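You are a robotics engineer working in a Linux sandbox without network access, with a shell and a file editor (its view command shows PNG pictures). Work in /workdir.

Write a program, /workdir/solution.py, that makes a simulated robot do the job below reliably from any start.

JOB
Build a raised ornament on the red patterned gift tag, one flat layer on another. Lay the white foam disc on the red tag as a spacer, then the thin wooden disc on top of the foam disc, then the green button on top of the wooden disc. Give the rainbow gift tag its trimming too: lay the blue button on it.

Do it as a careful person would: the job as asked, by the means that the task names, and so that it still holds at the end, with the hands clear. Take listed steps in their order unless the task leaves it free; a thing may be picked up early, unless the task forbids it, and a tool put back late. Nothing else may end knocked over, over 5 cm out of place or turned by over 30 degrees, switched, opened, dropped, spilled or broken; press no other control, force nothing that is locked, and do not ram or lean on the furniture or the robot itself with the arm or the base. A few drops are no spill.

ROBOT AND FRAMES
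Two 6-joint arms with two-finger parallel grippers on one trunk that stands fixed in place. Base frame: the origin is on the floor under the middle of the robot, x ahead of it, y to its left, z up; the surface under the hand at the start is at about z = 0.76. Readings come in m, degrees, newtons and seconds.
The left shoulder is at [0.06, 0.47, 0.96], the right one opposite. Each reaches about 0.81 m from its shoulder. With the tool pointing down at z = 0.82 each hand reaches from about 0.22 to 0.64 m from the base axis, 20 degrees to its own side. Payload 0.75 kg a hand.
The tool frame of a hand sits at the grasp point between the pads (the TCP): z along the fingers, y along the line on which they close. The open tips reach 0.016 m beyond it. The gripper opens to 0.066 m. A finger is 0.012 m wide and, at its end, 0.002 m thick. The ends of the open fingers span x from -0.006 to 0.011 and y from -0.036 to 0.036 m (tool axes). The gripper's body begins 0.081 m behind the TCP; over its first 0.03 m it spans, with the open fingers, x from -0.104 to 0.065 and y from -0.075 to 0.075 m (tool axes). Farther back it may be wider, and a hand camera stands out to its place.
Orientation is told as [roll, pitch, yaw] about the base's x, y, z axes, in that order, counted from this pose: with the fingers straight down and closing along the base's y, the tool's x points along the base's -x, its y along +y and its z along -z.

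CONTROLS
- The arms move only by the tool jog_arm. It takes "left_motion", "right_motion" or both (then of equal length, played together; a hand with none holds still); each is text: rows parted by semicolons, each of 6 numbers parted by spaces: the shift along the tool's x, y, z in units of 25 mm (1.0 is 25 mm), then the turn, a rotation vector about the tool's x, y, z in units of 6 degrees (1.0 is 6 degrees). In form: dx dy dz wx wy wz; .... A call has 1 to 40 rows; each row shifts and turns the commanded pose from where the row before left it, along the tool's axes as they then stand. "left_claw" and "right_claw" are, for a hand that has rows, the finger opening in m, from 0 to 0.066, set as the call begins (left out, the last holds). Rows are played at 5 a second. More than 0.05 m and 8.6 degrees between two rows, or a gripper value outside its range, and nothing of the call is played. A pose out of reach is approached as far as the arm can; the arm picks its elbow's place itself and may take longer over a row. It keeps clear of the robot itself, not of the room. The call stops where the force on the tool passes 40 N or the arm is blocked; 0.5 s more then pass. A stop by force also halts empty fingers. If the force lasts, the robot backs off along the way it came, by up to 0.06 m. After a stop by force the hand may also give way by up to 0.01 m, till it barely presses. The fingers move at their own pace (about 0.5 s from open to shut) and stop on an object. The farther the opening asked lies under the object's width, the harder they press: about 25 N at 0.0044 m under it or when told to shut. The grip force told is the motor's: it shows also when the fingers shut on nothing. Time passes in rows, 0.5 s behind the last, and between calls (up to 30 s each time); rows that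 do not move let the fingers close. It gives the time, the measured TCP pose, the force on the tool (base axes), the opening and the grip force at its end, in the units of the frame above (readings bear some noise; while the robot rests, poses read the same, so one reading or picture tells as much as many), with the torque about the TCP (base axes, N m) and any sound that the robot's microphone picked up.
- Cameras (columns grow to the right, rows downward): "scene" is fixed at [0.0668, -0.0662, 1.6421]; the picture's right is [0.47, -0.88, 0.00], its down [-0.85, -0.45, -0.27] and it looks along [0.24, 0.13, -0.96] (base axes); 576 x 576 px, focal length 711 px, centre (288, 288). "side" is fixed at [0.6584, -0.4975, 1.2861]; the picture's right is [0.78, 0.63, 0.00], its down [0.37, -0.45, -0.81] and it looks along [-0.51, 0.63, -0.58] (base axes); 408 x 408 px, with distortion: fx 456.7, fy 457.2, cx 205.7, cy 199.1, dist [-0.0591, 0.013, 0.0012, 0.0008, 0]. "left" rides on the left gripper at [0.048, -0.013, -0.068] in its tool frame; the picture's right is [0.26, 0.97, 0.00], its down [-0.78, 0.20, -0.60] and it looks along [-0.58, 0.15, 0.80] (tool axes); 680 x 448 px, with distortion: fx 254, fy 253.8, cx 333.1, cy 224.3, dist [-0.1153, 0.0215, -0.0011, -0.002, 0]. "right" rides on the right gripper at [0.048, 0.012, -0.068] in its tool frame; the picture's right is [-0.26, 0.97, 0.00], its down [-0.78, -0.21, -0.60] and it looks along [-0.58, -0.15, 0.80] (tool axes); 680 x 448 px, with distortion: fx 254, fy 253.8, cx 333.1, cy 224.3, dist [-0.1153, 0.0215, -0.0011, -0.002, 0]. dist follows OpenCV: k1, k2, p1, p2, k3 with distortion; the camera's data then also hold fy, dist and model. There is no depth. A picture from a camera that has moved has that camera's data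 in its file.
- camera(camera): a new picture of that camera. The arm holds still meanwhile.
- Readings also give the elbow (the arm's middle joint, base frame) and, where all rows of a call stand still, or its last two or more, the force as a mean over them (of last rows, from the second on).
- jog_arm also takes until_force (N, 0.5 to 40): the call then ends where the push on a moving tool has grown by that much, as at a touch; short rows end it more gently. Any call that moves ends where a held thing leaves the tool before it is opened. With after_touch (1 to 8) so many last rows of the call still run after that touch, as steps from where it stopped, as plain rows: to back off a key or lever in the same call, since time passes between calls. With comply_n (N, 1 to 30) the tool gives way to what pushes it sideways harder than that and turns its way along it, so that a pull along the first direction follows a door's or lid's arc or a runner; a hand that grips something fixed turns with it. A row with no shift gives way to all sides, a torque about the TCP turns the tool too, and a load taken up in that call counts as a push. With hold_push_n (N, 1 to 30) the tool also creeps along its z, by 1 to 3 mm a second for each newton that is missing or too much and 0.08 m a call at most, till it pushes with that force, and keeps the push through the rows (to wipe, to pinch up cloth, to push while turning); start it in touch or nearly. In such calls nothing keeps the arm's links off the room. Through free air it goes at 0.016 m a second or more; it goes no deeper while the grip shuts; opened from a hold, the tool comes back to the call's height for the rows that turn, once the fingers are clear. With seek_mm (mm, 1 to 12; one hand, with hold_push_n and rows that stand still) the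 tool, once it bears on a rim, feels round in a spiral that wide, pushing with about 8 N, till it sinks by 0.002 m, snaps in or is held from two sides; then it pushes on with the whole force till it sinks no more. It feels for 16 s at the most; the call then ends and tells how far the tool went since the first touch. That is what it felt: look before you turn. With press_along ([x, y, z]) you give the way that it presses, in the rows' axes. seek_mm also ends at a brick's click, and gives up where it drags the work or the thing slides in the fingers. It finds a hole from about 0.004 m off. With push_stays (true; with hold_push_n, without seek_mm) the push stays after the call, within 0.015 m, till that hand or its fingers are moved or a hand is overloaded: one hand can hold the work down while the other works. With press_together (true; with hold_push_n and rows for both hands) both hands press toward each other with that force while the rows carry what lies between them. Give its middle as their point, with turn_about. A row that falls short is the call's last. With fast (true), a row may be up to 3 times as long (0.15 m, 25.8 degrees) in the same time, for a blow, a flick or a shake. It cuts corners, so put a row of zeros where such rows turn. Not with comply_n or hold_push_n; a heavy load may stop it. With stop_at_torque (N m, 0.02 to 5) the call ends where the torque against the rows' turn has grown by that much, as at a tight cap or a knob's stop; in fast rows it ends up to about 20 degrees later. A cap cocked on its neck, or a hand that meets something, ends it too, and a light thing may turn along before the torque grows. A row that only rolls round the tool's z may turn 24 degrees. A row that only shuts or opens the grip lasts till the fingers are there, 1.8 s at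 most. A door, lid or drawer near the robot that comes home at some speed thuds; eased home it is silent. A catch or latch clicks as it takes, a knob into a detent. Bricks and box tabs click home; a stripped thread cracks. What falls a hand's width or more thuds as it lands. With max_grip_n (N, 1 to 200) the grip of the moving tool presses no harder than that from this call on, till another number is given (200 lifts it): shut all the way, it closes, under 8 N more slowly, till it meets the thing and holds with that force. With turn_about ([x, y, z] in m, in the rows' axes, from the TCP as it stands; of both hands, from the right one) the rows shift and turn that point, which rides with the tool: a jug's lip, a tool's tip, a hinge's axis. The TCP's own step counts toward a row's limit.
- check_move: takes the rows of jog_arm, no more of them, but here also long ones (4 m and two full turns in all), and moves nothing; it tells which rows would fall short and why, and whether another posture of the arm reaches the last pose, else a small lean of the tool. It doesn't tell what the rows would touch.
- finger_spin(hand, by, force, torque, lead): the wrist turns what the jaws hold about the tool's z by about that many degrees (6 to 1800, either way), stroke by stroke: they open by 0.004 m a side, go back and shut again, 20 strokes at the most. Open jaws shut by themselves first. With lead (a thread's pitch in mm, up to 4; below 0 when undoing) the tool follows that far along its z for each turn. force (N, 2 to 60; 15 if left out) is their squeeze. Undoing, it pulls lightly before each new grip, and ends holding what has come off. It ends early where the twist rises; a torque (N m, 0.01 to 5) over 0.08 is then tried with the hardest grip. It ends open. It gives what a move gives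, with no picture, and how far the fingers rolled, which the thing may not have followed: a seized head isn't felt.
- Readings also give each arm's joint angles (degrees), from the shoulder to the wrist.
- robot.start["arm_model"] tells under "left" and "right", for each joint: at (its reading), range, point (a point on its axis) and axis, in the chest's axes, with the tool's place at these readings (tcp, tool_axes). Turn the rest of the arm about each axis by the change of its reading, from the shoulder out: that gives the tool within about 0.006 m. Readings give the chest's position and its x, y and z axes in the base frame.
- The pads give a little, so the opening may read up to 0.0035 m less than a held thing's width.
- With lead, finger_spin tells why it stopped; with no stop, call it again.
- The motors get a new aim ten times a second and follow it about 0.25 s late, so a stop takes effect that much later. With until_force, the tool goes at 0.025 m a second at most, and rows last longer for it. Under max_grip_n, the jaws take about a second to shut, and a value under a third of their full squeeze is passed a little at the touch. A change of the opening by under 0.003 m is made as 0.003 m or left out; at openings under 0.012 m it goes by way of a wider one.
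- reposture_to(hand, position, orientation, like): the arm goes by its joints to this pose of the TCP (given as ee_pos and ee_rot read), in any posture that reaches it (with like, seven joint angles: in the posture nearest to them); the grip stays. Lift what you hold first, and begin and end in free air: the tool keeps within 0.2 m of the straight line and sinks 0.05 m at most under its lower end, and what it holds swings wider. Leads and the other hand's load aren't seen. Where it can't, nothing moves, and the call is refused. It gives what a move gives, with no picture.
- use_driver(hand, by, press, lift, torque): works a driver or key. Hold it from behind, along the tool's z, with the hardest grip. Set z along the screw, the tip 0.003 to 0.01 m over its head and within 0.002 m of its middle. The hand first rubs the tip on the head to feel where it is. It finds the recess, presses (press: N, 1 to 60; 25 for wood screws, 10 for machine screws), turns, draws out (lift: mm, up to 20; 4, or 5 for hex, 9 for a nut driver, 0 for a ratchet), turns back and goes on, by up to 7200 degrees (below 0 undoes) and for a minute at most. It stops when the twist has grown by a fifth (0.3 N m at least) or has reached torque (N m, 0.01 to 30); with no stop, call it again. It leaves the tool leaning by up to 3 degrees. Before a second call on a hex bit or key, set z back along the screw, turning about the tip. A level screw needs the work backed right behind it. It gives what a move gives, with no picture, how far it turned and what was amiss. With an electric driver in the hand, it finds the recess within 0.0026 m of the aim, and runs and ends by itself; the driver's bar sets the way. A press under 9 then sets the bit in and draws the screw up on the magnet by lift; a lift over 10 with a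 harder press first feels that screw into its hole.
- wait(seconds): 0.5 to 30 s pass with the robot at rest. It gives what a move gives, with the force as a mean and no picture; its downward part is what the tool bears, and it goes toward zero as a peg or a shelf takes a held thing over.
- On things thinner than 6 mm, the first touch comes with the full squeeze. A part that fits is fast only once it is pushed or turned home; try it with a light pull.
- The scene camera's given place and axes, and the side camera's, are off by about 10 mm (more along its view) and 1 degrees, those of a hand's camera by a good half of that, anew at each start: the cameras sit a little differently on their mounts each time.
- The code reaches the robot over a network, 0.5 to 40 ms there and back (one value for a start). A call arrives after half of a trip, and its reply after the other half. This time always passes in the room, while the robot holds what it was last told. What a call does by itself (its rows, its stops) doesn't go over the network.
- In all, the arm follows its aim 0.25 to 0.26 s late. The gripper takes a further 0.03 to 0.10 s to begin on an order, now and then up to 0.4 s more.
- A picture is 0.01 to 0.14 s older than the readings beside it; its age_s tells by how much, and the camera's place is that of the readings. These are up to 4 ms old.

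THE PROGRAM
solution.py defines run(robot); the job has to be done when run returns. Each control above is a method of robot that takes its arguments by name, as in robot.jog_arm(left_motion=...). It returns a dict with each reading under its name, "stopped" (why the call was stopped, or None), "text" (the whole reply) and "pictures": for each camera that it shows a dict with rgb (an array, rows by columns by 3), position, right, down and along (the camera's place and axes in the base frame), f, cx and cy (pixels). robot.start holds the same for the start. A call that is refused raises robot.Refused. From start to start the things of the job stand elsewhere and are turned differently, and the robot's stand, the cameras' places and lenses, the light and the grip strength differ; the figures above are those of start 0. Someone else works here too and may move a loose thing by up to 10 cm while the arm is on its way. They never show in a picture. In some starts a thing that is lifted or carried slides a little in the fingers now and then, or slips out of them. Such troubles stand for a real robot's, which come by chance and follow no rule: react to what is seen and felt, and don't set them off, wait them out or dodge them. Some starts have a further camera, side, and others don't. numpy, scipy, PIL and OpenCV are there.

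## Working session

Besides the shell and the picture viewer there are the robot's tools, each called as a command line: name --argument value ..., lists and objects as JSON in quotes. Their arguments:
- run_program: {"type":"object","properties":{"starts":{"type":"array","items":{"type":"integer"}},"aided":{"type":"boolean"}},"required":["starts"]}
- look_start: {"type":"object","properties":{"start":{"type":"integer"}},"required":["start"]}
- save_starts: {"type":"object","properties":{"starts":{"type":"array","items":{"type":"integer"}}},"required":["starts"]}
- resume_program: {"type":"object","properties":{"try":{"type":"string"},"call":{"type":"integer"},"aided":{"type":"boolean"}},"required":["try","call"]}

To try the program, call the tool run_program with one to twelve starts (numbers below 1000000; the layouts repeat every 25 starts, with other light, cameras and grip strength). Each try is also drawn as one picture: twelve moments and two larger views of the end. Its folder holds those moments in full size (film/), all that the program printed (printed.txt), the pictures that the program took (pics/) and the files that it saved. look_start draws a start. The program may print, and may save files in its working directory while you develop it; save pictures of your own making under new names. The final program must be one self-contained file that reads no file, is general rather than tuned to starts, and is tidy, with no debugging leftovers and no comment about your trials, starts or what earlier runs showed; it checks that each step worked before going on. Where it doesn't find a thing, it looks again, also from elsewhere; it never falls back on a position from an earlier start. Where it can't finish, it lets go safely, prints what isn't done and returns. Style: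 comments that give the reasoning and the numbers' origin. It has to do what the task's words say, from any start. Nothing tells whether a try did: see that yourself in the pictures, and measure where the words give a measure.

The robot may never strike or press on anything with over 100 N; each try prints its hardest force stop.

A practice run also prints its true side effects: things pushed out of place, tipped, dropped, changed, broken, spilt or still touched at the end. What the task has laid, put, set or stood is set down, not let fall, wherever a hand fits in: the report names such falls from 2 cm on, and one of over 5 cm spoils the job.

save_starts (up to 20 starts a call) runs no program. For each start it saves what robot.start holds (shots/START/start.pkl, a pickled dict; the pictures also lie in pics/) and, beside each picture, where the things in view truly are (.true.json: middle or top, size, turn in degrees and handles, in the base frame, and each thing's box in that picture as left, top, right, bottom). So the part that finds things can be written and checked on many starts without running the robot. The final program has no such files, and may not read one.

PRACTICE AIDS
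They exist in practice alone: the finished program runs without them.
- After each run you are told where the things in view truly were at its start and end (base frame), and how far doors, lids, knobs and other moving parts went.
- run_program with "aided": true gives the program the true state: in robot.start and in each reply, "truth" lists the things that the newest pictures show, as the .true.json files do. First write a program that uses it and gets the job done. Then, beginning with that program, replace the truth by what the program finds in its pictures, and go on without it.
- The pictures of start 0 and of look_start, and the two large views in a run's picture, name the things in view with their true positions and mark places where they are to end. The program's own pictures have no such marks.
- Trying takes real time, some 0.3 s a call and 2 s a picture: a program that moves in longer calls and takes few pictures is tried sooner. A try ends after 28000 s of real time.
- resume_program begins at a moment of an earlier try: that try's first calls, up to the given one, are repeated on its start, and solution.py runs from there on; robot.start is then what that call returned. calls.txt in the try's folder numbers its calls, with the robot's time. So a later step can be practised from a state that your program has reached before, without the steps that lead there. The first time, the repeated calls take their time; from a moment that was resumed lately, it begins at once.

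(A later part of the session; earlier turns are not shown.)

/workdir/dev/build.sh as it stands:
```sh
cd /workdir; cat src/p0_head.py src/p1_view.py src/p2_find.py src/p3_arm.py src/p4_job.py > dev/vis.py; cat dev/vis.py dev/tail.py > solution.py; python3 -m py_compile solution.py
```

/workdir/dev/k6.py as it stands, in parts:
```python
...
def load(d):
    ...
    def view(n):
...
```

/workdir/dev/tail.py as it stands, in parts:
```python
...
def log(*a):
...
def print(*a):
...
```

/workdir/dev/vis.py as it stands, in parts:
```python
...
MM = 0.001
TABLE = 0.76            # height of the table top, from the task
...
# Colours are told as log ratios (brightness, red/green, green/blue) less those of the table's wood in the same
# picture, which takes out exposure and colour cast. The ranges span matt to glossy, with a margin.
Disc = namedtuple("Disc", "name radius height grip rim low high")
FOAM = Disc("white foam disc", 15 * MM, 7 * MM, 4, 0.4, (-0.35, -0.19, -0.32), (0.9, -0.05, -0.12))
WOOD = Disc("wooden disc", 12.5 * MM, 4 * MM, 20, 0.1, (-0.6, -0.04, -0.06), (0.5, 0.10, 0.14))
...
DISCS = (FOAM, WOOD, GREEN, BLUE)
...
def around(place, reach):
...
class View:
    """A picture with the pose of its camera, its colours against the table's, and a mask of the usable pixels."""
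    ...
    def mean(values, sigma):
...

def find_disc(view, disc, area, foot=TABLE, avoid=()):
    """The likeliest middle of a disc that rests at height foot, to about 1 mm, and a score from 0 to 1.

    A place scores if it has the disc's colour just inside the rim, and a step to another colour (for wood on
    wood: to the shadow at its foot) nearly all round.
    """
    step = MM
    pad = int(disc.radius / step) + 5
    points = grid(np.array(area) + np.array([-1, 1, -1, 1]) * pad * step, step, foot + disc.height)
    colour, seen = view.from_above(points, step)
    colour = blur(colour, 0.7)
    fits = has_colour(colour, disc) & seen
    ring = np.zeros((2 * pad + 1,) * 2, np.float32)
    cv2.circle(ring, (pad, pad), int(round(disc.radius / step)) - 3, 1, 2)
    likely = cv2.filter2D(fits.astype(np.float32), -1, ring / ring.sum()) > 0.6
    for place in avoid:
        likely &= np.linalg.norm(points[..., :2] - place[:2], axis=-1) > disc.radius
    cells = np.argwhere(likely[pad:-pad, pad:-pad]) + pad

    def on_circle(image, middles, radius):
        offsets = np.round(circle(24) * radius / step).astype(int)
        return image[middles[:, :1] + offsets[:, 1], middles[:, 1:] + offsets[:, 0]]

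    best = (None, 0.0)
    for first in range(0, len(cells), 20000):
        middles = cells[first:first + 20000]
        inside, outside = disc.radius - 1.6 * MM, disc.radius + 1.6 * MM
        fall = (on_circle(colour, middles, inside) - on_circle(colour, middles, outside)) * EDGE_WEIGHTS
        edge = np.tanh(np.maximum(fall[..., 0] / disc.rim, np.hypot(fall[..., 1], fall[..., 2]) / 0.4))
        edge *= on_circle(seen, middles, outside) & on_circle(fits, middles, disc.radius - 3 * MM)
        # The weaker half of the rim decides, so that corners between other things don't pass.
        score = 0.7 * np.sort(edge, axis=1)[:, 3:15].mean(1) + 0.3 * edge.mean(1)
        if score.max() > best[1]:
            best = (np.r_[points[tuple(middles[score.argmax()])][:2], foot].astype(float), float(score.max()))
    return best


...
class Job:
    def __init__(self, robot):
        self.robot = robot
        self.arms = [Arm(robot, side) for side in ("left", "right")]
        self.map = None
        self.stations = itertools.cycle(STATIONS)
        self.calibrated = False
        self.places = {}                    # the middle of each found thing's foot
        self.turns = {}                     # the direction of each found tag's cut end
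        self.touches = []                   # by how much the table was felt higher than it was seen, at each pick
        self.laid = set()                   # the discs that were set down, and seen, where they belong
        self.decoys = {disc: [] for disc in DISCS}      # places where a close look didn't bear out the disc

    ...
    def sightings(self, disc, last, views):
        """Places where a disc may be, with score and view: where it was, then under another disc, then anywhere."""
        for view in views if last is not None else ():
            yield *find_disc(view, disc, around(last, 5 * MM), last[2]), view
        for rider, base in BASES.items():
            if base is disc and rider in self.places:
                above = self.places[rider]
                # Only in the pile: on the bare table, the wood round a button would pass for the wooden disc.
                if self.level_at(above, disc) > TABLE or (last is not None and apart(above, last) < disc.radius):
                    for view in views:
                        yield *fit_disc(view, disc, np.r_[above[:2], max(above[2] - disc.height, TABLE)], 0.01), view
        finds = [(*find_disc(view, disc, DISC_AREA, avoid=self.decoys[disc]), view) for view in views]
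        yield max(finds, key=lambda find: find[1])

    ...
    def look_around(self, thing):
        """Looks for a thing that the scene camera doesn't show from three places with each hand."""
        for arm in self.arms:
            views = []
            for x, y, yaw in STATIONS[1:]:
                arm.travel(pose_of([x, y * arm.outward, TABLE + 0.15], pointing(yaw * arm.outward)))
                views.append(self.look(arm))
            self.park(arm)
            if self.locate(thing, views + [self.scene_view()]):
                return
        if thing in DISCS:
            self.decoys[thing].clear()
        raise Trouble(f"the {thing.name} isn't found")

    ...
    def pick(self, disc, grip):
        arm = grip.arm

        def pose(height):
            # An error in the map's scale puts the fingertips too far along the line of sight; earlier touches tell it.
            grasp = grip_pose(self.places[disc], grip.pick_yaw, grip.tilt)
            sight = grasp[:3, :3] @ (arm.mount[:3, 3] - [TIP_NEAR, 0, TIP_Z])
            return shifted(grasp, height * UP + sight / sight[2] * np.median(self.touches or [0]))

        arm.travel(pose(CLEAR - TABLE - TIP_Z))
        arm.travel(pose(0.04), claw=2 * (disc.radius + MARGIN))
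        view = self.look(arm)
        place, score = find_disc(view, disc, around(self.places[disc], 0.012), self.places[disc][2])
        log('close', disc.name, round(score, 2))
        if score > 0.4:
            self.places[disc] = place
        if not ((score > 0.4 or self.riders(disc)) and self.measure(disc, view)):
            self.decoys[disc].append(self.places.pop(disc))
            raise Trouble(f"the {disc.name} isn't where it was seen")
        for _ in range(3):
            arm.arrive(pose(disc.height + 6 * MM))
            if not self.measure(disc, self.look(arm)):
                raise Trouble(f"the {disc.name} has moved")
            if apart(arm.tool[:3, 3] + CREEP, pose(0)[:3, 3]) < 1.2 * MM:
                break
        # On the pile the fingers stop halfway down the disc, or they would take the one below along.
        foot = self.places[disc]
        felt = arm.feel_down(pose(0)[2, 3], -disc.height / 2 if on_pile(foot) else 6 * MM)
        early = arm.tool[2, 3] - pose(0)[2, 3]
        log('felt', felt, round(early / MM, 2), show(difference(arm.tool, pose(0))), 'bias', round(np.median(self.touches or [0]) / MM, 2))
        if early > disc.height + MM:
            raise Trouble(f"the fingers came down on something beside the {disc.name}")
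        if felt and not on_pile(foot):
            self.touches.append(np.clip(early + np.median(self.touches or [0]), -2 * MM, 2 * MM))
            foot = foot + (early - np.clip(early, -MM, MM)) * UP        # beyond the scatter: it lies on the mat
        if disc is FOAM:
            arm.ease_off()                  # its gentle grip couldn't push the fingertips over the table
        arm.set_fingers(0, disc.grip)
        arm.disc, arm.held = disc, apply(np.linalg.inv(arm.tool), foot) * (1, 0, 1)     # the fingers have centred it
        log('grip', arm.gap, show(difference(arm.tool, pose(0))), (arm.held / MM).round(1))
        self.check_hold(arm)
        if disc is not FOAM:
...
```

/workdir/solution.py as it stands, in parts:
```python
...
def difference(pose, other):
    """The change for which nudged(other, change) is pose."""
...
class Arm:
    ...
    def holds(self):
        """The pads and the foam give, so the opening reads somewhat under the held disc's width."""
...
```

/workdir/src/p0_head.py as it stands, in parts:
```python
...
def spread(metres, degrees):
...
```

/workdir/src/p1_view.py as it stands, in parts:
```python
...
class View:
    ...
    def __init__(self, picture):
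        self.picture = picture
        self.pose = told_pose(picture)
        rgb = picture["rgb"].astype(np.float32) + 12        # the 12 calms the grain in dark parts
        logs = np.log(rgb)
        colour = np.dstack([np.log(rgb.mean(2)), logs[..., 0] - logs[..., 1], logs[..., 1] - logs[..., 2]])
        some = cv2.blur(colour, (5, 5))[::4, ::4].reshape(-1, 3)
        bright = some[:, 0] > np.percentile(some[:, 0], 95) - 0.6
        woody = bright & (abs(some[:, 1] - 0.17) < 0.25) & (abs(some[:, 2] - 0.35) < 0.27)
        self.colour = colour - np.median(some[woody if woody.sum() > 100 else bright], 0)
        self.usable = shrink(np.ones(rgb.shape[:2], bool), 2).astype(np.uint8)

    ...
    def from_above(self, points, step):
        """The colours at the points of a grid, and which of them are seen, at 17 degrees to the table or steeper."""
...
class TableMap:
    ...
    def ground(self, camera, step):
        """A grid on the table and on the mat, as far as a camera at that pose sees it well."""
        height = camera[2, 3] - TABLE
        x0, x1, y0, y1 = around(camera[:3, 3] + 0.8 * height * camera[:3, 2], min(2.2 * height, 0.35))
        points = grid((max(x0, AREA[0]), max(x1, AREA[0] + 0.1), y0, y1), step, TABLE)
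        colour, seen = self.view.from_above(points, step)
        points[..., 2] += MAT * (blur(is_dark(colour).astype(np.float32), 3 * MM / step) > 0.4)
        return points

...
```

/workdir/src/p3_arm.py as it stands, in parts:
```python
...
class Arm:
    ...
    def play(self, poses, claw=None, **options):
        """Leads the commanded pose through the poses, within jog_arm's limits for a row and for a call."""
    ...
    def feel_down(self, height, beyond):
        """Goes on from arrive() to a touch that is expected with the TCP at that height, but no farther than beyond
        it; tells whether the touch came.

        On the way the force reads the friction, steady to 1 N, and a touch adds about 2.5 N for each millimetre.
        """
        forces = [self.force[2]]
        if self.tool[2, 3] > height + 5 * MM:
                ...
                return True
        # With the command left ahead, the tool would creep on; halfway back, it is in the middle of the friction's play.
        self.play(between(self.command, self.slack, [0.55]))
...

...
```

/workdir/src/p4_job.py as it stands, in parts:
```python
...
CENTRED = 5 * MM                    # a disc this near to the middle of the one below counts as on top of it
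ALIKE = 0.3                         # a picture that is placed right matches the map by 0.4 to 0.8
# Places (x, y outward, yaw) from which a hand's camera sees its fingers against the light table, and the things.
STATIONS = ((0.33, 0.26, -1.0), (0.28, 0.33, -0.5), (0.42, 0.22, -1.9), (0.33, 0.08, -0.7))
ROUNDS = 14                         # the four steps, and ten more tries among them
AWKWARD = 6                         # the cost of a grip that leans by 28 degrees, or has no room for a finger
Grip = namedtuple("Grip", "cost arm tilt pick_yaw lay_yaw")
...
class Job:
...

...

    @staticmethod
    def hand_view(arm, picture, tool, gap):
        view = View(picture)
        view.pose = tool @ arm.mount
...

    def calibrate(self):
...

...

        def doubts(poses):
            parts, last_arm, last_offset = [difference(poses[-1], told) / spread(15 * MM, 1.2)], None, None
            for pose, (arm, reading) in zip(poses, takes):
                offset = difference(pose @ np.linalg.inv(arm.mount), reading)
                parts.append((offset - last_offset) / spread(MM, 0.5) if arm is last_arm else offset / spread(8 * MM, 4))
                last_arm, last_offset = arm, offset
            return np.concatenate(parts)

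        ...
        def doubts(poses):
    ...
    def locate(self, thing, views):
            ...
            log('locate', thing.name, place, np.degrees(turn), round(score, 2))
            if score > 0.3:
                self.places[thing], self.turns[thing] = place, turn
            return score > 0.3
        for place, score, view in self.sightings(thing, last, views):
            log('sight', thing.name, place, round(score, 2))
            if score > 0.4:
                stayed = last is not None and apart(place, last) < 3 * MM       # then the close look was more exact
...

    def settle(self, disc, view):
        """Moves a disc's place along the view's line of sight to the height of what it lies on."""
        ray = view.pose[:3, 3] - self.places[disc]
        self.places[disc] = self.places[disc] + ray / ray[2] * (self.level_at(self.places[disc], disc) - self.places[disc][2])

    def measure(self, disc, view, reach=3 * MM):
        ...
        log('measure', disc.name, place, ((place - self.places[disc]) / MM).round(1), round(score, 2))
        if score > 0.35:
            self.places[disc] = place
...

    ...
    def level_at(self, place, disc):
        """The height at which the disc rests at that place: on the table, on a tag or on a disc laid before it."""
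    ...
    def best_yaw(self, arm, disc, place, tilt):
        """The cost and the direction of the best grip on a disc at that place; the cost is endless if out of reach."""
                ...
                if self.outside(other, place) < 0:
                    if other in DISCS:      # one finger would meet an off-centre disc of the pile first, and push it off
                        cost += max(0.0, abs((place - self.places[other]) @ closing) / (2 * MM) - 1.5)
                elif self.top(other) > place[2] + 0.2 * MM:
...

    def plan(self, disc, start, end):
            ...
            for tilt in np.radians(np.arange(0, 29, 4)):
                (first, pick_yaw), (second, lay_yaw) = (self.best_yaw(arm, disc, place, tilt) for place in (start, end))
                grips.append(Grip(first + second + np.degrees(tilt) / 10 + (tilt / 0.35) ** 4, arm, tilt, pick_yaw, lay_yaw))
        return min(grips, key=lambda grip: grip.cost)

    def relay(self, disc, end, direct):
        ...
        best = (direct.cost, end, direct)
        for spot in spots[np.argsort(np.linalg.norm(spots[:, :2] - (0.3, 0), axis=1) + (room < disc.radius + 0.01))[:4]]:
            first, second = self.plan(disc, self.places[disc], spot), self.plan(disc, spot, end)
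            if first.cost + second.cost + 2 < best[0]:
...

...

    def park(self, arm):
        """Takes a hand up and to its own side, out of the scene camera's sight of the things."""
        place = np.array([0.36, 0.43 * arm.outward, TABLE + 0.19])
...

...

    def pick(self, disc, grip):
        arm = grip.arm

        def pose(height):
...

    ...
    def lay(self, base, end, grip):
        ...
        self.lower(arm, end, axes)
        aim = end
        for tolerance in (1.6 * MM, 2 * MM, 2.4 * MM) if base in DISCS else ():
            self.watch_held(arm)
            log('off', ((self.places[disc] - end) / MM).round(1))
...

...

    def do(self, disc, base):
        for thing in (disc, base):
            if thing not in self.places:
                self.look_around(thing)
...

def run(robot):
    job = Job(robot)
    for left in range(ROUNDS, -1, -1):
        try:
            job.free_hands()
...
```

```bash
cd /workdir; grep -v " near " runs/017_start1/log.txt | grep -E "plan|look|searched|PRINT|LAID|felt|lowered" ; echo; grep -h " plan " runs/01[3457]_*/log.txt | grep -v FAULT | sed -E 's/.*\[ *([0-9.]+).*/\1/' | sort -n | uniq -c; grep -c searched runs/01[3457]_*/log.txt | grep -v ':0'; grep -h " look " runs/01[345]_*/log.txt runs/017_start{29,30,37}/log.txt | awk '{print $6}' | sort -n | head -20 | tr '\n' ' '
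```

```text
   41 #20 p8 plan white foam disc right 0.0 [28.     27.013  52.5767] red gift tag
   64 #23 p9 look right 0.62 [-5.3  0.7  2.3  0.8 -0.3  1.5]
   71 #28 p10 look right 0.49 [-5.7  1.6  2.   0.7 -0.1  1.4]
   74 #32 p10 felt True 1.13 [-1.4  0.4  1.1  0.   0.6  0. ] bias 0.0
   83 #37 p11 look right 0.65 [-4.6  0.4  2.8  0.4 -1.3  1.2]
   95 #49 p12 lowered True [ 0.5 -0.4 -1.9 -0.  -0.   0. ]
  101 #54 p13 look right 0.68 [-4.2  0.6  2.9  0.3 -0.9  0.9]
  101 #54 p13 LAID white foam disc [3.9 1.8 0.4]
  108 #57 p14 plan wooden disc left 1.2 [ 28.     -48.4921 -57.2316] white foam disc
  118 #60 p15 look left 0.75 [ 5.2  3.9 -5.5  3.8  1.9 -1.9]
  125 #65 p16 look left 0.62 [ 4.5  2.9 -5.3  3.7  1.9 -2.2]
  129 #70 p16 felt True 0.13 [ 0.1 -0.7  0.1 -0.   0.1 -0.3] bias 1.13
  138 #77 p17 look left 0.65 [ 5.7  3.6 -5.   4.1  1.3 -2. ]
  144 #84 p17 lowered False [-0.2  1.9 -0.1  0.3  0.1 -0.1]
  144 #85 p18 look left 0.67 [ 5.1  3.  -5.3  4.   1.4 -2.1]
  148 #89 p19 look left 0.7 [ 5.5  3.9 -4.8  3.9  1.4 -2.1]
  148 #89 p19 LAID wooden disc [-1.   2.1  7. ]
  156 #92 p20 plan green button right 0.0 [28.     13.5932 52.4957] wooden disc
  164 #95 p21 look right 0.61 [-4.4  1.3  2.   0.6 -0.4  1.4]
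  170 #99 p22 look right 0.49 [-5.3  1.8  1.7  0.5 -0.1  1.3]
  173 #104 p22 felt True 0.12 [-0.8 -0.8  0.1 -0.1  0.1  0.1] bias 1.19
  174 #105 p22 PRINT A move failed: the green button isn't in the fingers.
  183 #110 p23 plan green button right 0.0 [ 0.     41.3585 52.4957] wooden disc
  191 #113 p24 look right 0.67 [-0.5 -2.   1.2  0.  -0.9  0.9]
  198 #118 p25 look right 0.63 [-0.9 -1.5  1.1  0.1 -0.8  0.9]
  202 #122 p25 felt True -0.22 [-0.3 -0.  -0.2 -0.1  0.   0. ] bias 1.26
  210 #128 p26 look right 0.71 [-2.3 -0.3  0.9  0.2 -1.2  0.7]
  218 #136 p26 lowered False [ 0.4  0.4  1.  -0.1  0.1  0.2]
  218 #137 p27 look right 0.73 [-2.4 -0.4  0.6  0.2 -1.2  0.6]
  222 #140 p28 look right 0.68 [-2.1 -0.6  1.   0.2 -1.1  0.6]
  222 #140 p28 LAID green button [-0.3 -1.1  4. ]
  231 #144 p29 plan blue button left 0.0 [ 28.     -74.5985 -21.9436] rainbow gift tag
  239 #147 p30 searched 0.09
  239 #147 p30 look left 0.64 [-1.6 -6.1 -0.6  0.5  2.3 -4.2]
  246 #151 p31 look left 0.48 [-1.9 -5.6 -1.4  0.2  2.4 -4.4]
  248 #153 p32 look left 0.48 [-1.6 -5.3 -1.3  0.1  2.4 -4.5]
  252 #158 p32 felt True -0.06 [ 0.1  1.3 -0.1  0.1  0.2 -0.2] bias 1.19
  260 #163 p33 searched 0.03
  260 #163 p33 look left 0.03 [-1.6 -5.3 -1.3  0.1  2.4 -4.5]
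  264 #166 p35 searched -0.01
  264 #166 p35 look left -0.01 [-1.6 -5.3 -1.3  0.1  2.4 -4.5]
  279 #180 p36 lowered True [ 0.4  0.7 -5.6 -0.1 -0.2 -0.1]
  282 #184 p37 searched 0.04
  282 #184 p37 look left 0.04 [-1.6 -5.3 -1.3  0.1  2.4 -4.5]
  282 #184 p37 LAID blue button [-1.  -2.9  3. ]

    105 0.
      9 4.
     13 8.
     10 12.
      3 16.
      2 20.
      4 24.
      4 28.
      4 32.
runs/017_start0/log.txt:8
runs/017_start1/log.txt:4
0.28 0.31 0.33 0.33 0.34 0.34 0.37 0.38 0.43 0.43 0.43 0.48 0.49 0.5 0.5 0.51 0.51 0.51 0.51 0.51 
```

View /workdir/runs/017_start0/pics/076_left.png

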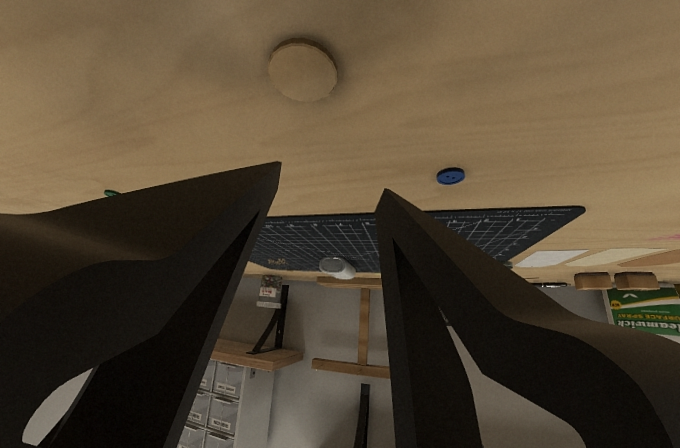

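```bash
cd /workdir; cat dev/k6.py | head -40; cat > dev/m1.py <<'E'
import sys,pickle,numpy as np,cv2
sys.path.insert(0,'dev')
from vis import *
np.set_printoptions(precision=4,suppress=True)
L=pickle.load(open('runs/017_start0/log.pkl','rb'))
V={}
for n,pose,pic,png,us in L['views']:
    p=dict(pic);p['rgb']=cv2.imdecode(png,1);v=View(p);v.pose=pose;v.usable=cv2.imdecode(us,0);V[n]=v
v=V[18]
for r in (0.012,0.025,0.035):
    print(r,find_disc(v,WOOD,around([0.371,0.042],r)))
E
python3 dev/m1.py
```

```text
import pickle,sys,glob,time,numpy as np,cv2
sys.path.insert(0,'dev')
import lib
from vis import *
np.set_printoptions(precision=1,suppress=True,linewidth=200)
def show(x): return np.r_[x[:3]*1000,np.degrees(x[3:6])].round(1)
def load(d):
    P=pickle.load(open(f'runs/{d}/log.pkl','rb'))
    def view(n):
        _,pose,pic,png,us=[v for v in P['views'] if v[0]==n][0]
        v=View(dict(pic,rgb=cv2.imdecode(png,1)));v.pose=pose;v.usable=cv2.imdecode(us,0);return v
    return P,view
def place(m,v,tool,mount,sp):
    scene,to_tool=m.view.pose,np.linalg.inv(mount)
    def doubts(p): return np.r_[difference(p[0]@to_tool,tool)/sp,difference(p[1],scene)/spread(1e-3*MM,1e-4)]
    return m.place([v],doubts)[0]
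if __name__=='__main__':
  for d,ns in (('016_start0',(9,11,13,17,19,22,23,28)),('016_start1',(9,16,23,30))):
    P,view=load(d)
    for r in P['looks']:
        if r['n'] not in ns: continue
        mv=view(r['mapn']);mv.pose=r['scene'];m=TableMap(mv);v=view(r['n'])
        tool=nudged(r['reading'],r['before']);out=[]
        for mode in 'plain','wide','search':
            v.pose=tool@r['mount'];t=time.process_time()
            if mode=='search': m.search(v,tool)
            l=place(m,v,tool,r['mount'],spread(3*MM,1) if mode=='plain' else spread(6*MM,2))
            out.append('%s %.2f %s %.1fs'%(mode,l,show(difference(v.pose@np.linalg.inv(r['mount']),r['reading'])),time.process_time()-t))
        print(d,r['n'],' | '.join(out))
0.012 (array([0.359, 0.03 , 0.76 ]), 0.17537660896778107)
0.025 (array([0.356, 0.029, 0.76 ]), 0.6806381940841675)
0.035 (array([0.356, 0.029, 0.76 ]), 0.6819193959236145)
```

```bash
cd /workdir; rm -rf src_v3; cp -r src src_v3; python3 - <<'E'
import re
def sub(f,a,b):
    s=open(f).read(); assert s.count(a)==1,(f,a,s.count(a)); open(f,'w').write(s.replace(a,b))
f='src/p2_find.py'
sub(f,"def find_disc(view, disc, area, foot=TABLE, avoid=()):","def find_disc(view, disc, area, foot=TABLE, doubted=()):")
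sub(f,"""    wood: to the shadow at its foot) nearly all round.
""","""    wood: to the shadow at its foot) nearly all round. Each time that it is listed as doubted costs it a quarter.
""")
sub(f,"""    for place in avoid:
        likely &= np.linalg.norm(points[..., :2] - place[:2], axis=-1) > disc.radius
""","""    trust = np.ones(likely.shape)
    for place in doubted:
        trust[np.linalg.norm(points[..., :2] - place[:2], axis=-1) < 2 * disc.radius] *= 0.75
""")
sub(f,"""        score = 0.7 * np.sort(edge, axis=1)[:, 3:15].mean(1) + 0.3 * edge.mean(1)
""","""        score = (0.7 * np.sort(edge, axis=1)[:, 3:15].mean(1) + 0.3 * edge.mean(1)) * trust[tuple(middles.T)]
""")
f='src/p4_job.py'
sub(f,"avoid=self.decoys[disc]","doubted=self.doubted[disc]")
sub(f,"self.decoys = {disc: [] for disc in DISCS}      # places where a close look didn't bear out the disc","self.doubted = {disc: [] for disc in DISCS}     # places where a close look didn't bear out the disc")
sub(f,"self.decoys[thing].clear()","self.doubted[thing].clear()")
sub(f,"self.decoys[disc].append(","self.doubted[disc].append(")
sub(f,"""        place, score = find_disc(view, disc, around(self.places[disc], 0.012), self.places[disc][2])
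""","""        # A picture that doesn't match the map leaves the arm's offset stale, by up to 20 mm where the hand leans.
        place, score = find_disc(view, disc, around(self.places[disc], 25 * MM), self.places[disc][2])
""")
sub(f,"""        arm = grip.arm

        def pose(height):
""","""        arm, bias = grip.arm, np.median(self.touches or [0])

        def pose(height):
""")
sub(f,"sight / sight[2] * np.median(self.touches or [0]))","sight / sight[2] * bias)")
sub(f,"'bias', round(np.median(self.touches or [0]) / MM, 2))","'bias', round(bias / MM, 2))")
sub(f,"np.clip(early + np.median(self.touches or [0]), -2 * MM, 2 * MM)","np.clip(early + bias, -2 * MM, 2 * MM)")
f='src/p0_head.py'
sub(f,"""# picture, which takes out exposure and colour cast. The ranges span matt to glossy, with a margin.
""","""# picture, which takes out exposure and colour cast. The ranges (low to high) span matt to glossy, with a margin.
# The sizes are measured on the things. grip is the squeeze in N, gentle for the foam; rim is the usual fall in
# brightness across a disc's edge.
""")
E
grep -n "avoid\|decoy" src/*.py dev/*.py | grep -v "dev/vis.py" | head; sh dev/build.sh; cat dev/faults.py >> solution.py; awk 'length>120 && !/log\(/ {print FILENAME": "FNR": "length}' src/*.py
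```

```text
src/p3_arm.py: 192: 121
src/p4_job.py: 82: 121
src/p4_job.py: 164: 126
src/p4_job.py: 268: 121
src/p4_job.py: 282: 125
src/p4_job.py: 290: 121
```

run_program --starts '[0,16,21]' --aided true

```text
start 0: the program ran to its end; ended at 335 s after 201 calls; force stops 0; side effects: none; picture: runs/018_start0/film.png
truly, at the start (base frame, m): spare dauber foam middle [0.439, 0.065, 0.763], turned 106.0 degrees; red gift tag middle [0.298, -0.08, 0.76], turned -168.0 degrees; wooden disc middle [0.374, 0.045, 0.762], turned 102.0 degrees; green button middle [0.443, -0.172, 0.761], turned 140.0 degrees; blue button middle [0.458, 0.105, 0.761], turned 61.0 degrees; rainbow gift tag middle [0.324, 0.184, 0.761], turned -41.0 degrees; gem picker pen middle [0.561, -0.26, 0.765], turned 83.0 degrees; tweezer leg middle [0.571, -0.313, 0.764], turned to -0.0 degrees (shut 0.0, open 5.0); steel tweezers middle [0.562, -0.318, 0.764], turned 177.0 degrees; glue cap middle [0.665, -0.24, 0.77], turned -90.0 degrees; craft mat middle [0.665, 0.0, 0.761], turned -90.0 degrees; gold glitter word middle [0.72, -0.15, 0.763], turned -90.0 degrees; green blank tag middle [0.555, 0.462, 0.76], turned -96.0 degrees; craft glue bottle middle [0.724, -0.03, 0.774], turned -90.0 degrees; white blank tag middle [0.705, 0.268, 0.76], turned -87.0 degrees; gold gem box lid middle [0.673, -0.375, 0.776], turned to -0.0 degrees (shut 0.0, open 150.0)
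truly, at the end (base frame, m): spare dauber foam middle [0.299, -0.073, 0.764], turned 71.0 degrees; red gift tag middle [0.293, -0.08, 0.76], turned -168.0 degrees; wooden disc middle [0.299, -0.072, 0.769], turned 132.0 degrees; green button middle [0.299, -0.074, 0.773], turned 142.0 degrees; blue button middle [0.327, 0.183, 0.764], turned 56.0 degrees; rainbow gift tag middle [0.324, 0.184, 0.761], turned -41.0 degrees; green blank tag middle [0.555, 0.462, 0.76], turned -96.0 degrees; steel tweezers middle [0.562, -0.318, 0.764], turned 177.0 degrees; tweezer leg middle [0.571, -0.313, 0.764], turned to -0.0 degrees (shut 0.0, open 5.0); blue blank tag middle [0.56, 0.538, 0.76], turned -85.0 degrees; gem picker pen middle [0.561, -0.26, 0.765], turned 83.0 degrees; gold gem box lid middle [0.673, -0.375, 0.776], turned to -0.0 degrees (shut 0.0, open 150.0); gold gem box middle [0.675, -0.375, 0.768], turned -104.0 degrees; pink ink pad lid middle [0.685, 0.51, 0.774], turned -86.0 degrees; embossing folder lid middle [0.589, -0.704, 0.798], turned to -0.0 degrees (shut 0.0, open 115.0); pink ink pad middle [0.685, 0.51, 0.767], turned -86.0 degrees
truly, parts that move: tweezer leg turns from 0 (shut) to 5 (open) degrees: -0 at the start, -0 to -0 on the way, -0 at the end; gold gem box lid turns from 0 (shut) to 150 (open) degrees: -0 at the start, -0 to -0 on the way, -0 at the end; heat tool switch slides from 0 (shut) to 10 (open) mm: -0 at the start, -0 to -0 on the way, -0 at the end; embossing folder lid turns from 0 (shut) to 115 (open) degrees: -0 at the start, -0 to -0 on the way, -0 at the end; press bed slides from 0 (shut) to 210 (open) mm: 0 at the start, 0 to 0 on the way, 0 at the end; silver gem box lid turns from 0 (shut) to 150 (open) degrees: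 -0 at the start, -0 to -0 on the way, -0 at the end
153.6 A move failed: the wooden disc isn't in the fingers.
236.6 A move failed: the green button isn't in the fingers.
cpu 64 s

start 16: the program ran to its end; ended at 299 s after 185 calls; force stops 0; side effects: none; picture: runs/018_start16/film.png
truly, at the start (base frame, m): spare dauber foam middle [0.393, -0.097, 0.763], turned 109.0 degrees; red gift tag middle [0.25, 0.02, 0.76], turned -88.0 degrees; wooden disc middle [0.46, 0.055, 0.762], turned 48.0 degrees; green button middle [0.331, -0.094, 0.761], turned -41.0 degrees; blue button middle [0.423, 0.209, 0.761], turned 165.0 degrees; rainbow gift tag middle [0.358, 0.123, 0.761], turned -10.0 degrees; gem picker pen middle [0.562, -0.259, 0.765], turned 83.0 degrees; tweezer leg middle [0.571, -0.313, 0.764], turned to -0.0 degrees (shut 0.0, open 5.0); steel tweezers middle [0.562, -0.317, 0.764], turned 177.0 degrees; glue cap middle [0.665, -0.24, 0.77], turned -90.0 degrees; craft mat middle [0.665, 0.0, 0.761], turned -90.0 degrees; gold glitter word middle [0.72, -0.15, 0.763], turned -90.0 degrees; craft glue bottle middle [0.724, -0.03, 0.774], turned -90.0 degrees; green blank tag middle [0.555, 0.462, 0.76], turned -96.0 degrees; gold gem box lid middle [0.673, -0.375, 0.776], turned to -0.0 degrees (shut 0.0, open 150.0); gold gem box middle [0.675, -0.375, 0.768], turned -104.0 degrees
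truly, at the end (base frame, m): spare dauber foam middle [0.25, 0.018, 0.764], turned 138.0 degrees; red gift tag middle [0.25, 0.02, 0.76], turned -88.0 degrees; wooden disc middle [0.249, 0.02, 0.769], turned 27.0 degrees; green button middle [0.248, 0.019, 0.773], turned -24.0 degrees; blue button middle [0.358, 0.125, 0.764], turned 150.0 degrees; rainbow gift tag middle [0.358, 0.122, 0.761], turned -10.0 degrees; steel tweezers middle [0.562, -0.317, 0.764], turned 177.0 degrees; tweezer leg middle [0.571, -0.313, 0.764], turned to -0.0 degrees (shut 0.0, open 5.0); gem picker pen middle [0.562, -0.259, 0.765], turned 83.0 degrees; gold gem box lid middle [0.673, -0.375, 0.776], turned to -0.0 degrees (shut 0.0, open 150.0); gold gem box middle [0.675, -0.375, 0.768], turned -104.0 degrees; embossing folder lid middle [0.589, -0.704, 0.798], turned to -0.0 degrees (shut 0.0, open 115.0); press bed middle [0.59, -0.705, 0.791], slid to 0.0 (shut 0.0, open 0.21); cream blank tag middle [0.7, 0.342, 0.76], turned -94.0 degrees; glue cap middle [0.665, -0.24, 0.77], turned -90.0 degrees; white blank tag middle [0.705, 0.268, 0.76], turned -87.0 degrees
truly, parts that move: tweezer leg turns from 0 (shut) to 5 (open) degrees: -0 at the start, -0 to -0 on the way, -0 at the end; gold gem box lid turns from 0 (shut) to 150 (open) degrees: -0 at the start, -0 to -0 on the way, -0 at the end; heat tool switch slides from 0 (shut) to 10 (open) mm: -0 at the start, -0 to -0 on the way, -0 at the end; embossing folder lid turns from 0 (shut) to 115 (open) degrees: -0 at the start, -0 to -0 on the way, -0 at the end; press bed slides from 0 (shut) to 210 (open) mm: 0 at the start, 0 to 0 on the way, 0 at the end; silver gem box lid turns from 0 (shut) to 150 (open) degrees: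 -0 at the start, -0 to -0 on the way, -0 at the end; hole punch lever turns from 0 (shut) to 21 (open) degrees: -0 at the start, -0 to -0 on the way, -0 at the end
61.6 A move failed: the white foam disc isn't where it was seen.
133.6 A move failed: the wooden disc isn't where it was seen.
cpu 48 s

start 21: the program ran to its end; ended at 306 s after 198 calls; force stops 0; side effects: none; picture: runs/018_start21/film.png
truly, at the start (base frame, m): spare dauber foam middle [0.426, -0.068, 0.763], turned 80.0 degrees; red gift tag middle [0.298, 0.036, 0.76], turned -133.0 degrees; wooden disc middle [0.429, 0.101, 0.762], turned -80.0 degrees; green button middle [0.463, -0.134, 0.761], turned -106.0 degrees; blue button middle [0.393, 0.243, 0.761], turned 96.0 degrees; rainbow gift tag middle [0.394, 0.178, 0.761], turned 78.0 degrees; gem picker pen middle [0.561, -0.21, 0.765], turned 83.0 degrees; tweezer leg middle [0.571, -0.263, 0.764], turned to -0.0 degrees (shut 0.0, open 5.0); steel tweezers middle [0.562, -0.268, 0.764], turned 177.0 degrees; glue cap middle [0.665, -0.19, 0.77], turned -90.0 degrees; craft mat middle [0.665, 0.05, 0.761], turned -90.0 degrees; gold glitter word middle [0.72, -0.1, 0.763], turned -90.0 degrees; gold gem box lid middle [0.673, -0.325, 0.776], turned to -0.0 degrees (shut 0.0, open 150.0); craft glue bottle middle [0.724, 0.02, 0.774], turned -90.0 degrees; gold gem box middle [0.675, -0.325, 0.768], turned -104.0 degrees; triangular gem tray middle [0.735, -0.243, 0.764], turned -78.0 degrees
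truly, at the end (base frame, m): spare dauber foam middle [0.296, 0.033, 0.764], turned 105.0 degrees; red gift tag middle [0.296, 0.037, 0.76], turned -133.0 degrees; wooden disc middle [0.297, 0.034, 0.769], turned -39.0 degrees; green button middle [0.295, 0.033, 0.773], turned -80.0 degrees; blue button middle [0.394, 0.178, 0.764], turned 89.0 degrees; rainbow gift tag middle [0.394, 0.178, 0.761], turned 78.0 degrees; steel tweezers middle [0.562, -0.268, 0.764], turned 177.0 degrees; tweezer leg middle [0.571, -0.263, 0.764], turned to -0.0 degrees (shut 0.0, open 5.0); gem picker pen middle [0.561, -0.21, 0.765], turned 83.0 degrees; embossing folder lid middle [0.589, -0.654, 0.798], turned to -0.0 degrees (shut 0.0, open 115.0); press bed middle [0.59, -0.655, 0.791], slid to 0.0 (shut 0.0, open 0.21); gold gem box lid middle [0.673, -0.325, 0.776], turned to -0.0 degrees (shut 0.0, open 150.0); gold gem box middle [0.675, -0.325, 0.768], turned -104.0 degrees; cream blank tag middle [0.7, 0.392, 0.76], turned -94.0 degrees; brown blank tag middle [0.708, 0.468, 0.76], turned -88.0 degrees; white blank tag middle [0.705, 0.318, 0.76], turned -87.0 degrees
truly, parts that move: tweezer leg turns from 0 (shut) to 5 (open) degrees: -0 at the start, -0 to -0 on the way, -0 at the end; gold gem box lid turns from 0 (shut) to 150 (open) degrees: -0 at the start, -0 to -0 on the way, -0 at the end; embossing folder lid turns from 0 (shut) to 115 (open) degrees: -0 at the start, -0 to -0 on the way, -0 at the end; press bed slides from 0 (shut) to 210 (open) mm: 0 at the start, 0 to 0 on the way, 0 at the end; silver gem box lid turns from 0 (shut) to 150 (open) degrees: -0 at the start, -0 to -0 on the way, -0 at the end
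143.0 A move failed: injected slip.
cpu 45 s
```

```bash
cd /workdir; python3 - <<'E'
def sub(f,a,b):
    s=open(f).read(); assert s.count(a)==1,(f,a,s.count(a)); open(f,'w').write(s.replace(a,b))
f='src/p3_arm.py'
sub(f,"# With the command left ahead, the tool would creep on; halfway back, it is in the middle of the friction's play.",
      "# With the command left ahead, the tool would creep on; halfway back is the middle of the friction's play.")
f='src/p4_job.py'
sub(f,"""                parts.append((offset - last_offset) / spread(MM, 0.5) if arm is last_arm else offset / spread(8 * MM, 4))
""","""                if arm is last_arm:         # so small a change of posture hardly changes the offset
                    parts.append((offset - last_offset) / spread(MM, 0.5))
                else:
                    parts.append(offset / spread(8 * MM, 4))
""")
sub(f,"""        ray = view.pose[:3, 3] - self.places[disc]
        self.places[disc] = self.places[disc] + ray / ray[2] * (self.level_at(self.places[disc], disc) - self.places[disc][2])
""","""        place = self.places[disc]
        ray = view.pose[:3, 3] - place
        self.places[disc] = place + ray / ray[2] * (self.level_at(place, disc) - place[2])
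""")
sub(f,"""                    if other in DISCS:      # one finger would meet an off-centre disc of the pile first, and push it off
""","""                    if other in DISCS:      # one finger would meet an off-centre disc of the pile first and push it
""")
sub(f,"""                (first, pick_yaw), (second, lay_yaw) = (self.best_yaw(arm, disc, place, tilt) for place in (start, end))
                grips.append(Grip(first + second + np.degrees(tilt) / 10 + (tilt / 0.35) ** 4, arm, tilt, pick_yaw, lay_yaw))
""","""                first, pick_yaw = self.best_yaw(arm, disc, start, tilt)
                second, lay_yaw = self.best_yaw(arm, disc, end, tilt)
                lean = np.degrees(tilt) / 10 + (tilt / 0.35) ** 4       # past 20 degrees only a corner meets a thin disc
                grips.append(Grip(first + second + lean, arm, tilt, pick_yaw, lay_yaw))
""")
sub(f,"""        for spot in spots[np.argsort(np.linalg.norm(spots[:, :2] - (0.3, 0), axis=1) + (room < disc.radius + 0.01))[:4]]:
""","""        rank = np.linalg.norm(spots[:, :2] - (0.3, 0), axis=1) + (room < disc.radius + 0.01)    # both hands reach there
        for spot in spots[np.argsort(rank)[:4]]:
""")
E
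cat > dev/final.sh <<'E'
cd /workdir
cat src/p0_head.py src/p1_view.py src/p2_find.py src/p3_arm.py src/p4_job.py | grep -vE '^\s*log\(' > solution.py
python3 -m py_compile solution.py
awk 'length>120 {print "long: "FNR": "length}' solution.py
python3 - <<'P'
import ast,re,collections
s=open('solution.py').read();t=ast.parse(s)
defs=set()
for n in ast.walk(t):
    if isinstance(n,(ast.FunctionDef,ast.ClassDef)): defs.add(n.name)
    if isinstance(n,ast.Name) and isinstance(n.ctx,ast.Store): defs.add(n.id)
    if isinstance(n,ast.Attribute) and isinstance(n.ctx,ast.Store): defs.add(n.attr)
    if isinstance(n,ast.arg): defs.add(n.arg)
    if isinstance(n,ast.alias): defs.add(n.asname or n.name)
uses=collections.Counter()
for n in ast.walk(t):
    if isinstance(n,ast.Name) and isinstance(n.ctx,ast.Load): uses[n.id]+=1
    if isinstance(n,ast.Attribute) and isinstance(n.ctx,ast.Load): uses[n.attr]+=1
print('unused',sorted(d for d in defs if not uses[d]))
import builtins
print('undefined',sorted({n.id for n in ast.walk(t) if isinstance(n,ast.Name) and isinstance(n.ctx,ast.Load)}-defs-set(dir(builtins))-{'trouble'}))
for f in ast.walk(t):
    if isinstance(f,ast.FunctionDef):
        st={n.id for n in ast.walk(f) if isinstance(n,ast.Name) and isinstance(n.ctx,ast.Store)}|{a.arg for a in f.args.args}
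        ld={n.id for n in ast.walk(f) if isinstance(n,ast.Name) and isinstance(n.ctx,ast.Load)}
        if st-ld-{'_'}: print('local unused',f.name,st-ld-{'_'})
print(len(s.splitlines()),'lines', re.findall(r'truth|open\(|log\(|show\(',s))
P
E
sh dev/final.sh
```

```text
long: 996: 121
unused ['_', '__init__', 'run']
undefined []
local unused ground {'seen'}
local unused park {'self'}
1193 lines ['log(', 'log(']
```

```bash
cd /workdir; python3 - <<'E'
def sub(f,a,b):
    s=open(f).read(); assert s.count(a)==1,(f,a,s.count(a)); open(f,'w').write(s.replace(a,b))
sub('src/p1_view.py',"""        colour, seen = self.view.from_above(points, step)
        points[..., 2] +=""","""        colour = self.view.from_above(points, step)[0]
        points[..., 2] +=""")
sub('src/p4_job.py',"""    def park(self, arm):
""","""    @staticmethod
    def park(arm):
""")
E
sed -n 996p solution.py; grep -n "def .*self" src/p4_job.py | wc -l
```

```text
                lean = np.degrees(tilt) / 10 + (tilt / 0.35) ** 4       # past 20 degrees only a corner meets a thin disc
31
```

```bash
cd /workdir; python3 - <<'E'
def sub(f,a,b,n=1):
    s=open(f).read(); assert s.count(a)==n,(f,a,s.count(a)); open(f,'w').write(s.replace(a,b))
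f='src/p4_job.py'
sub(f,"""                lean = np.degrees(tilt) / 10 + (tilt / 0.35) ** 4       # past 20 degrees only a corner meets a thin disc
""","""                # Past 20 degrees (0.35), little but a corner of each fingertip meets a thin disc.
                lean = np.degrees(tilt) / 10 + (tilt / 0.35) ** 4
""")
sub(f,"""ALIKE = 0.3                         # a picture that is placed right matches the map by 0.4 to 0.8
""","""ALIKE = 0.3                         # a picture that is placed right matches the map by 0.4 to 0.8
DISC_FOUND = 0.4                    # a disc in plain sight scores 0.6 to 1, a look-alike spot about 0.3
DISC_FITS = 0.35                    # likewise for its outline in a close view, where the fingers shade it
TAG_FOUND = 0.3                     # an arm or the pile may hide two thirds of a tag
""")
sub(f,"""            if score > 0.3:
                self.places[thing], self.turns[thing] = place, turn
            return score > 0.3
""","""            if score > TAG_FOUND:
                self.places[thing], self.turns[thing] = place, turn
            return score > TAG_FOUND
""")
sub(f,"score > 0.4","score > DISC_FOUND",3)
sub(f,"score > 0.35","score > DISC_FITS",2)
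sub(f,"""        def doubts(poses):
            parts, last_arm,""","""        def doubts(poses):
            # The spreads are those that the task gives for the scene camera's mount and for the arms' readings.
            parts, last_arm,""")
sub(f,"""        def doubts(poses):
            return np.r_[difference(poses[0] @ to_tool""","""        def doubts(poses):
            # The offset changes by millimetres and a degree or two with the posture; the map stays as it is.
            return np.r_[difference(poses[0] @ to_tool""")
sub(f,"""    def pick(self, disc, grip):
        arm, bias""","""    def pick(self, disc, grip):
        \"\"\"Steers the open fingers round a disc by looks from 40 mm and from 6 mm above it, feels down and grips.\"\"\"
        arm, bias""")
sub(f,"""        aim = end
        for tolerance in""","""        aim = end
        # A last look before the fingers open: a disc that is off the pile's middle is lifted and set down again.
        for tolerance in""")
sub(f,"""    def do(self, disc, base):
""","""    def do(self, disc, base):
        \"\"\"Moves a disc onto its base or, if no one grip suits both places, to a free place on the way.\"\"\"
""")
sub(f,"""def run(robot):
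    job = Job(robot)
""","""def run(robot):
    \"\"\"Each round looks at the whole table and then does the first step that is not done, or no longer holds.\"\"\"
    job = Job(robot)
""")
f='src/p1_view.py'
sub(f,"""        bright = some[:, 0] >""","""        # The table is most of what is bright and has about the tint of light wood, whatever the colour cast.
        bright = some[:, 0] >""")
E
sh dev/final.sh; cp solution.py dev/final_v1.py; grep -h "^ .* sight .* 0\.[0-9]*$" runs/01[34]_*/log.txt | awk '{print $NF}' | sort -n | uniq -c | head -30 | tr '\n' ' '; echo; grep -h " measure " runs/01[34]_*/log.txt | awk '{print $NF}' | sort -n | uniq -c | head -12 | tr '\n' ' '
```

```text
unused ['_', '__init__', 'run']
undefined []
1205 lines ['log(', 'log(']
     75 0.0       1 0.48       1 0.49       1 0.51       2 0.52       2 0.53       2 0.54       1 0.55       2 0.56       2 0.57       1 0.58       3 0.59       4 0.6       9 0.61       4 0.62       7 0.63       5 0.64       6 0.65       2 0.66       7 0.67       4 0.68       3 0.69       5 0.7       6 0.71       5 0.72       8 0.73       2 0.74       4 0.75       4 0.76       7 0.77 
      1 0.41       3 0.47       1 0.48       4 0.5       2 0.51       2 0.52       5 0.53       2 0.54       4 0.55       4 0.56       1 0.58       1 0.59 
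```

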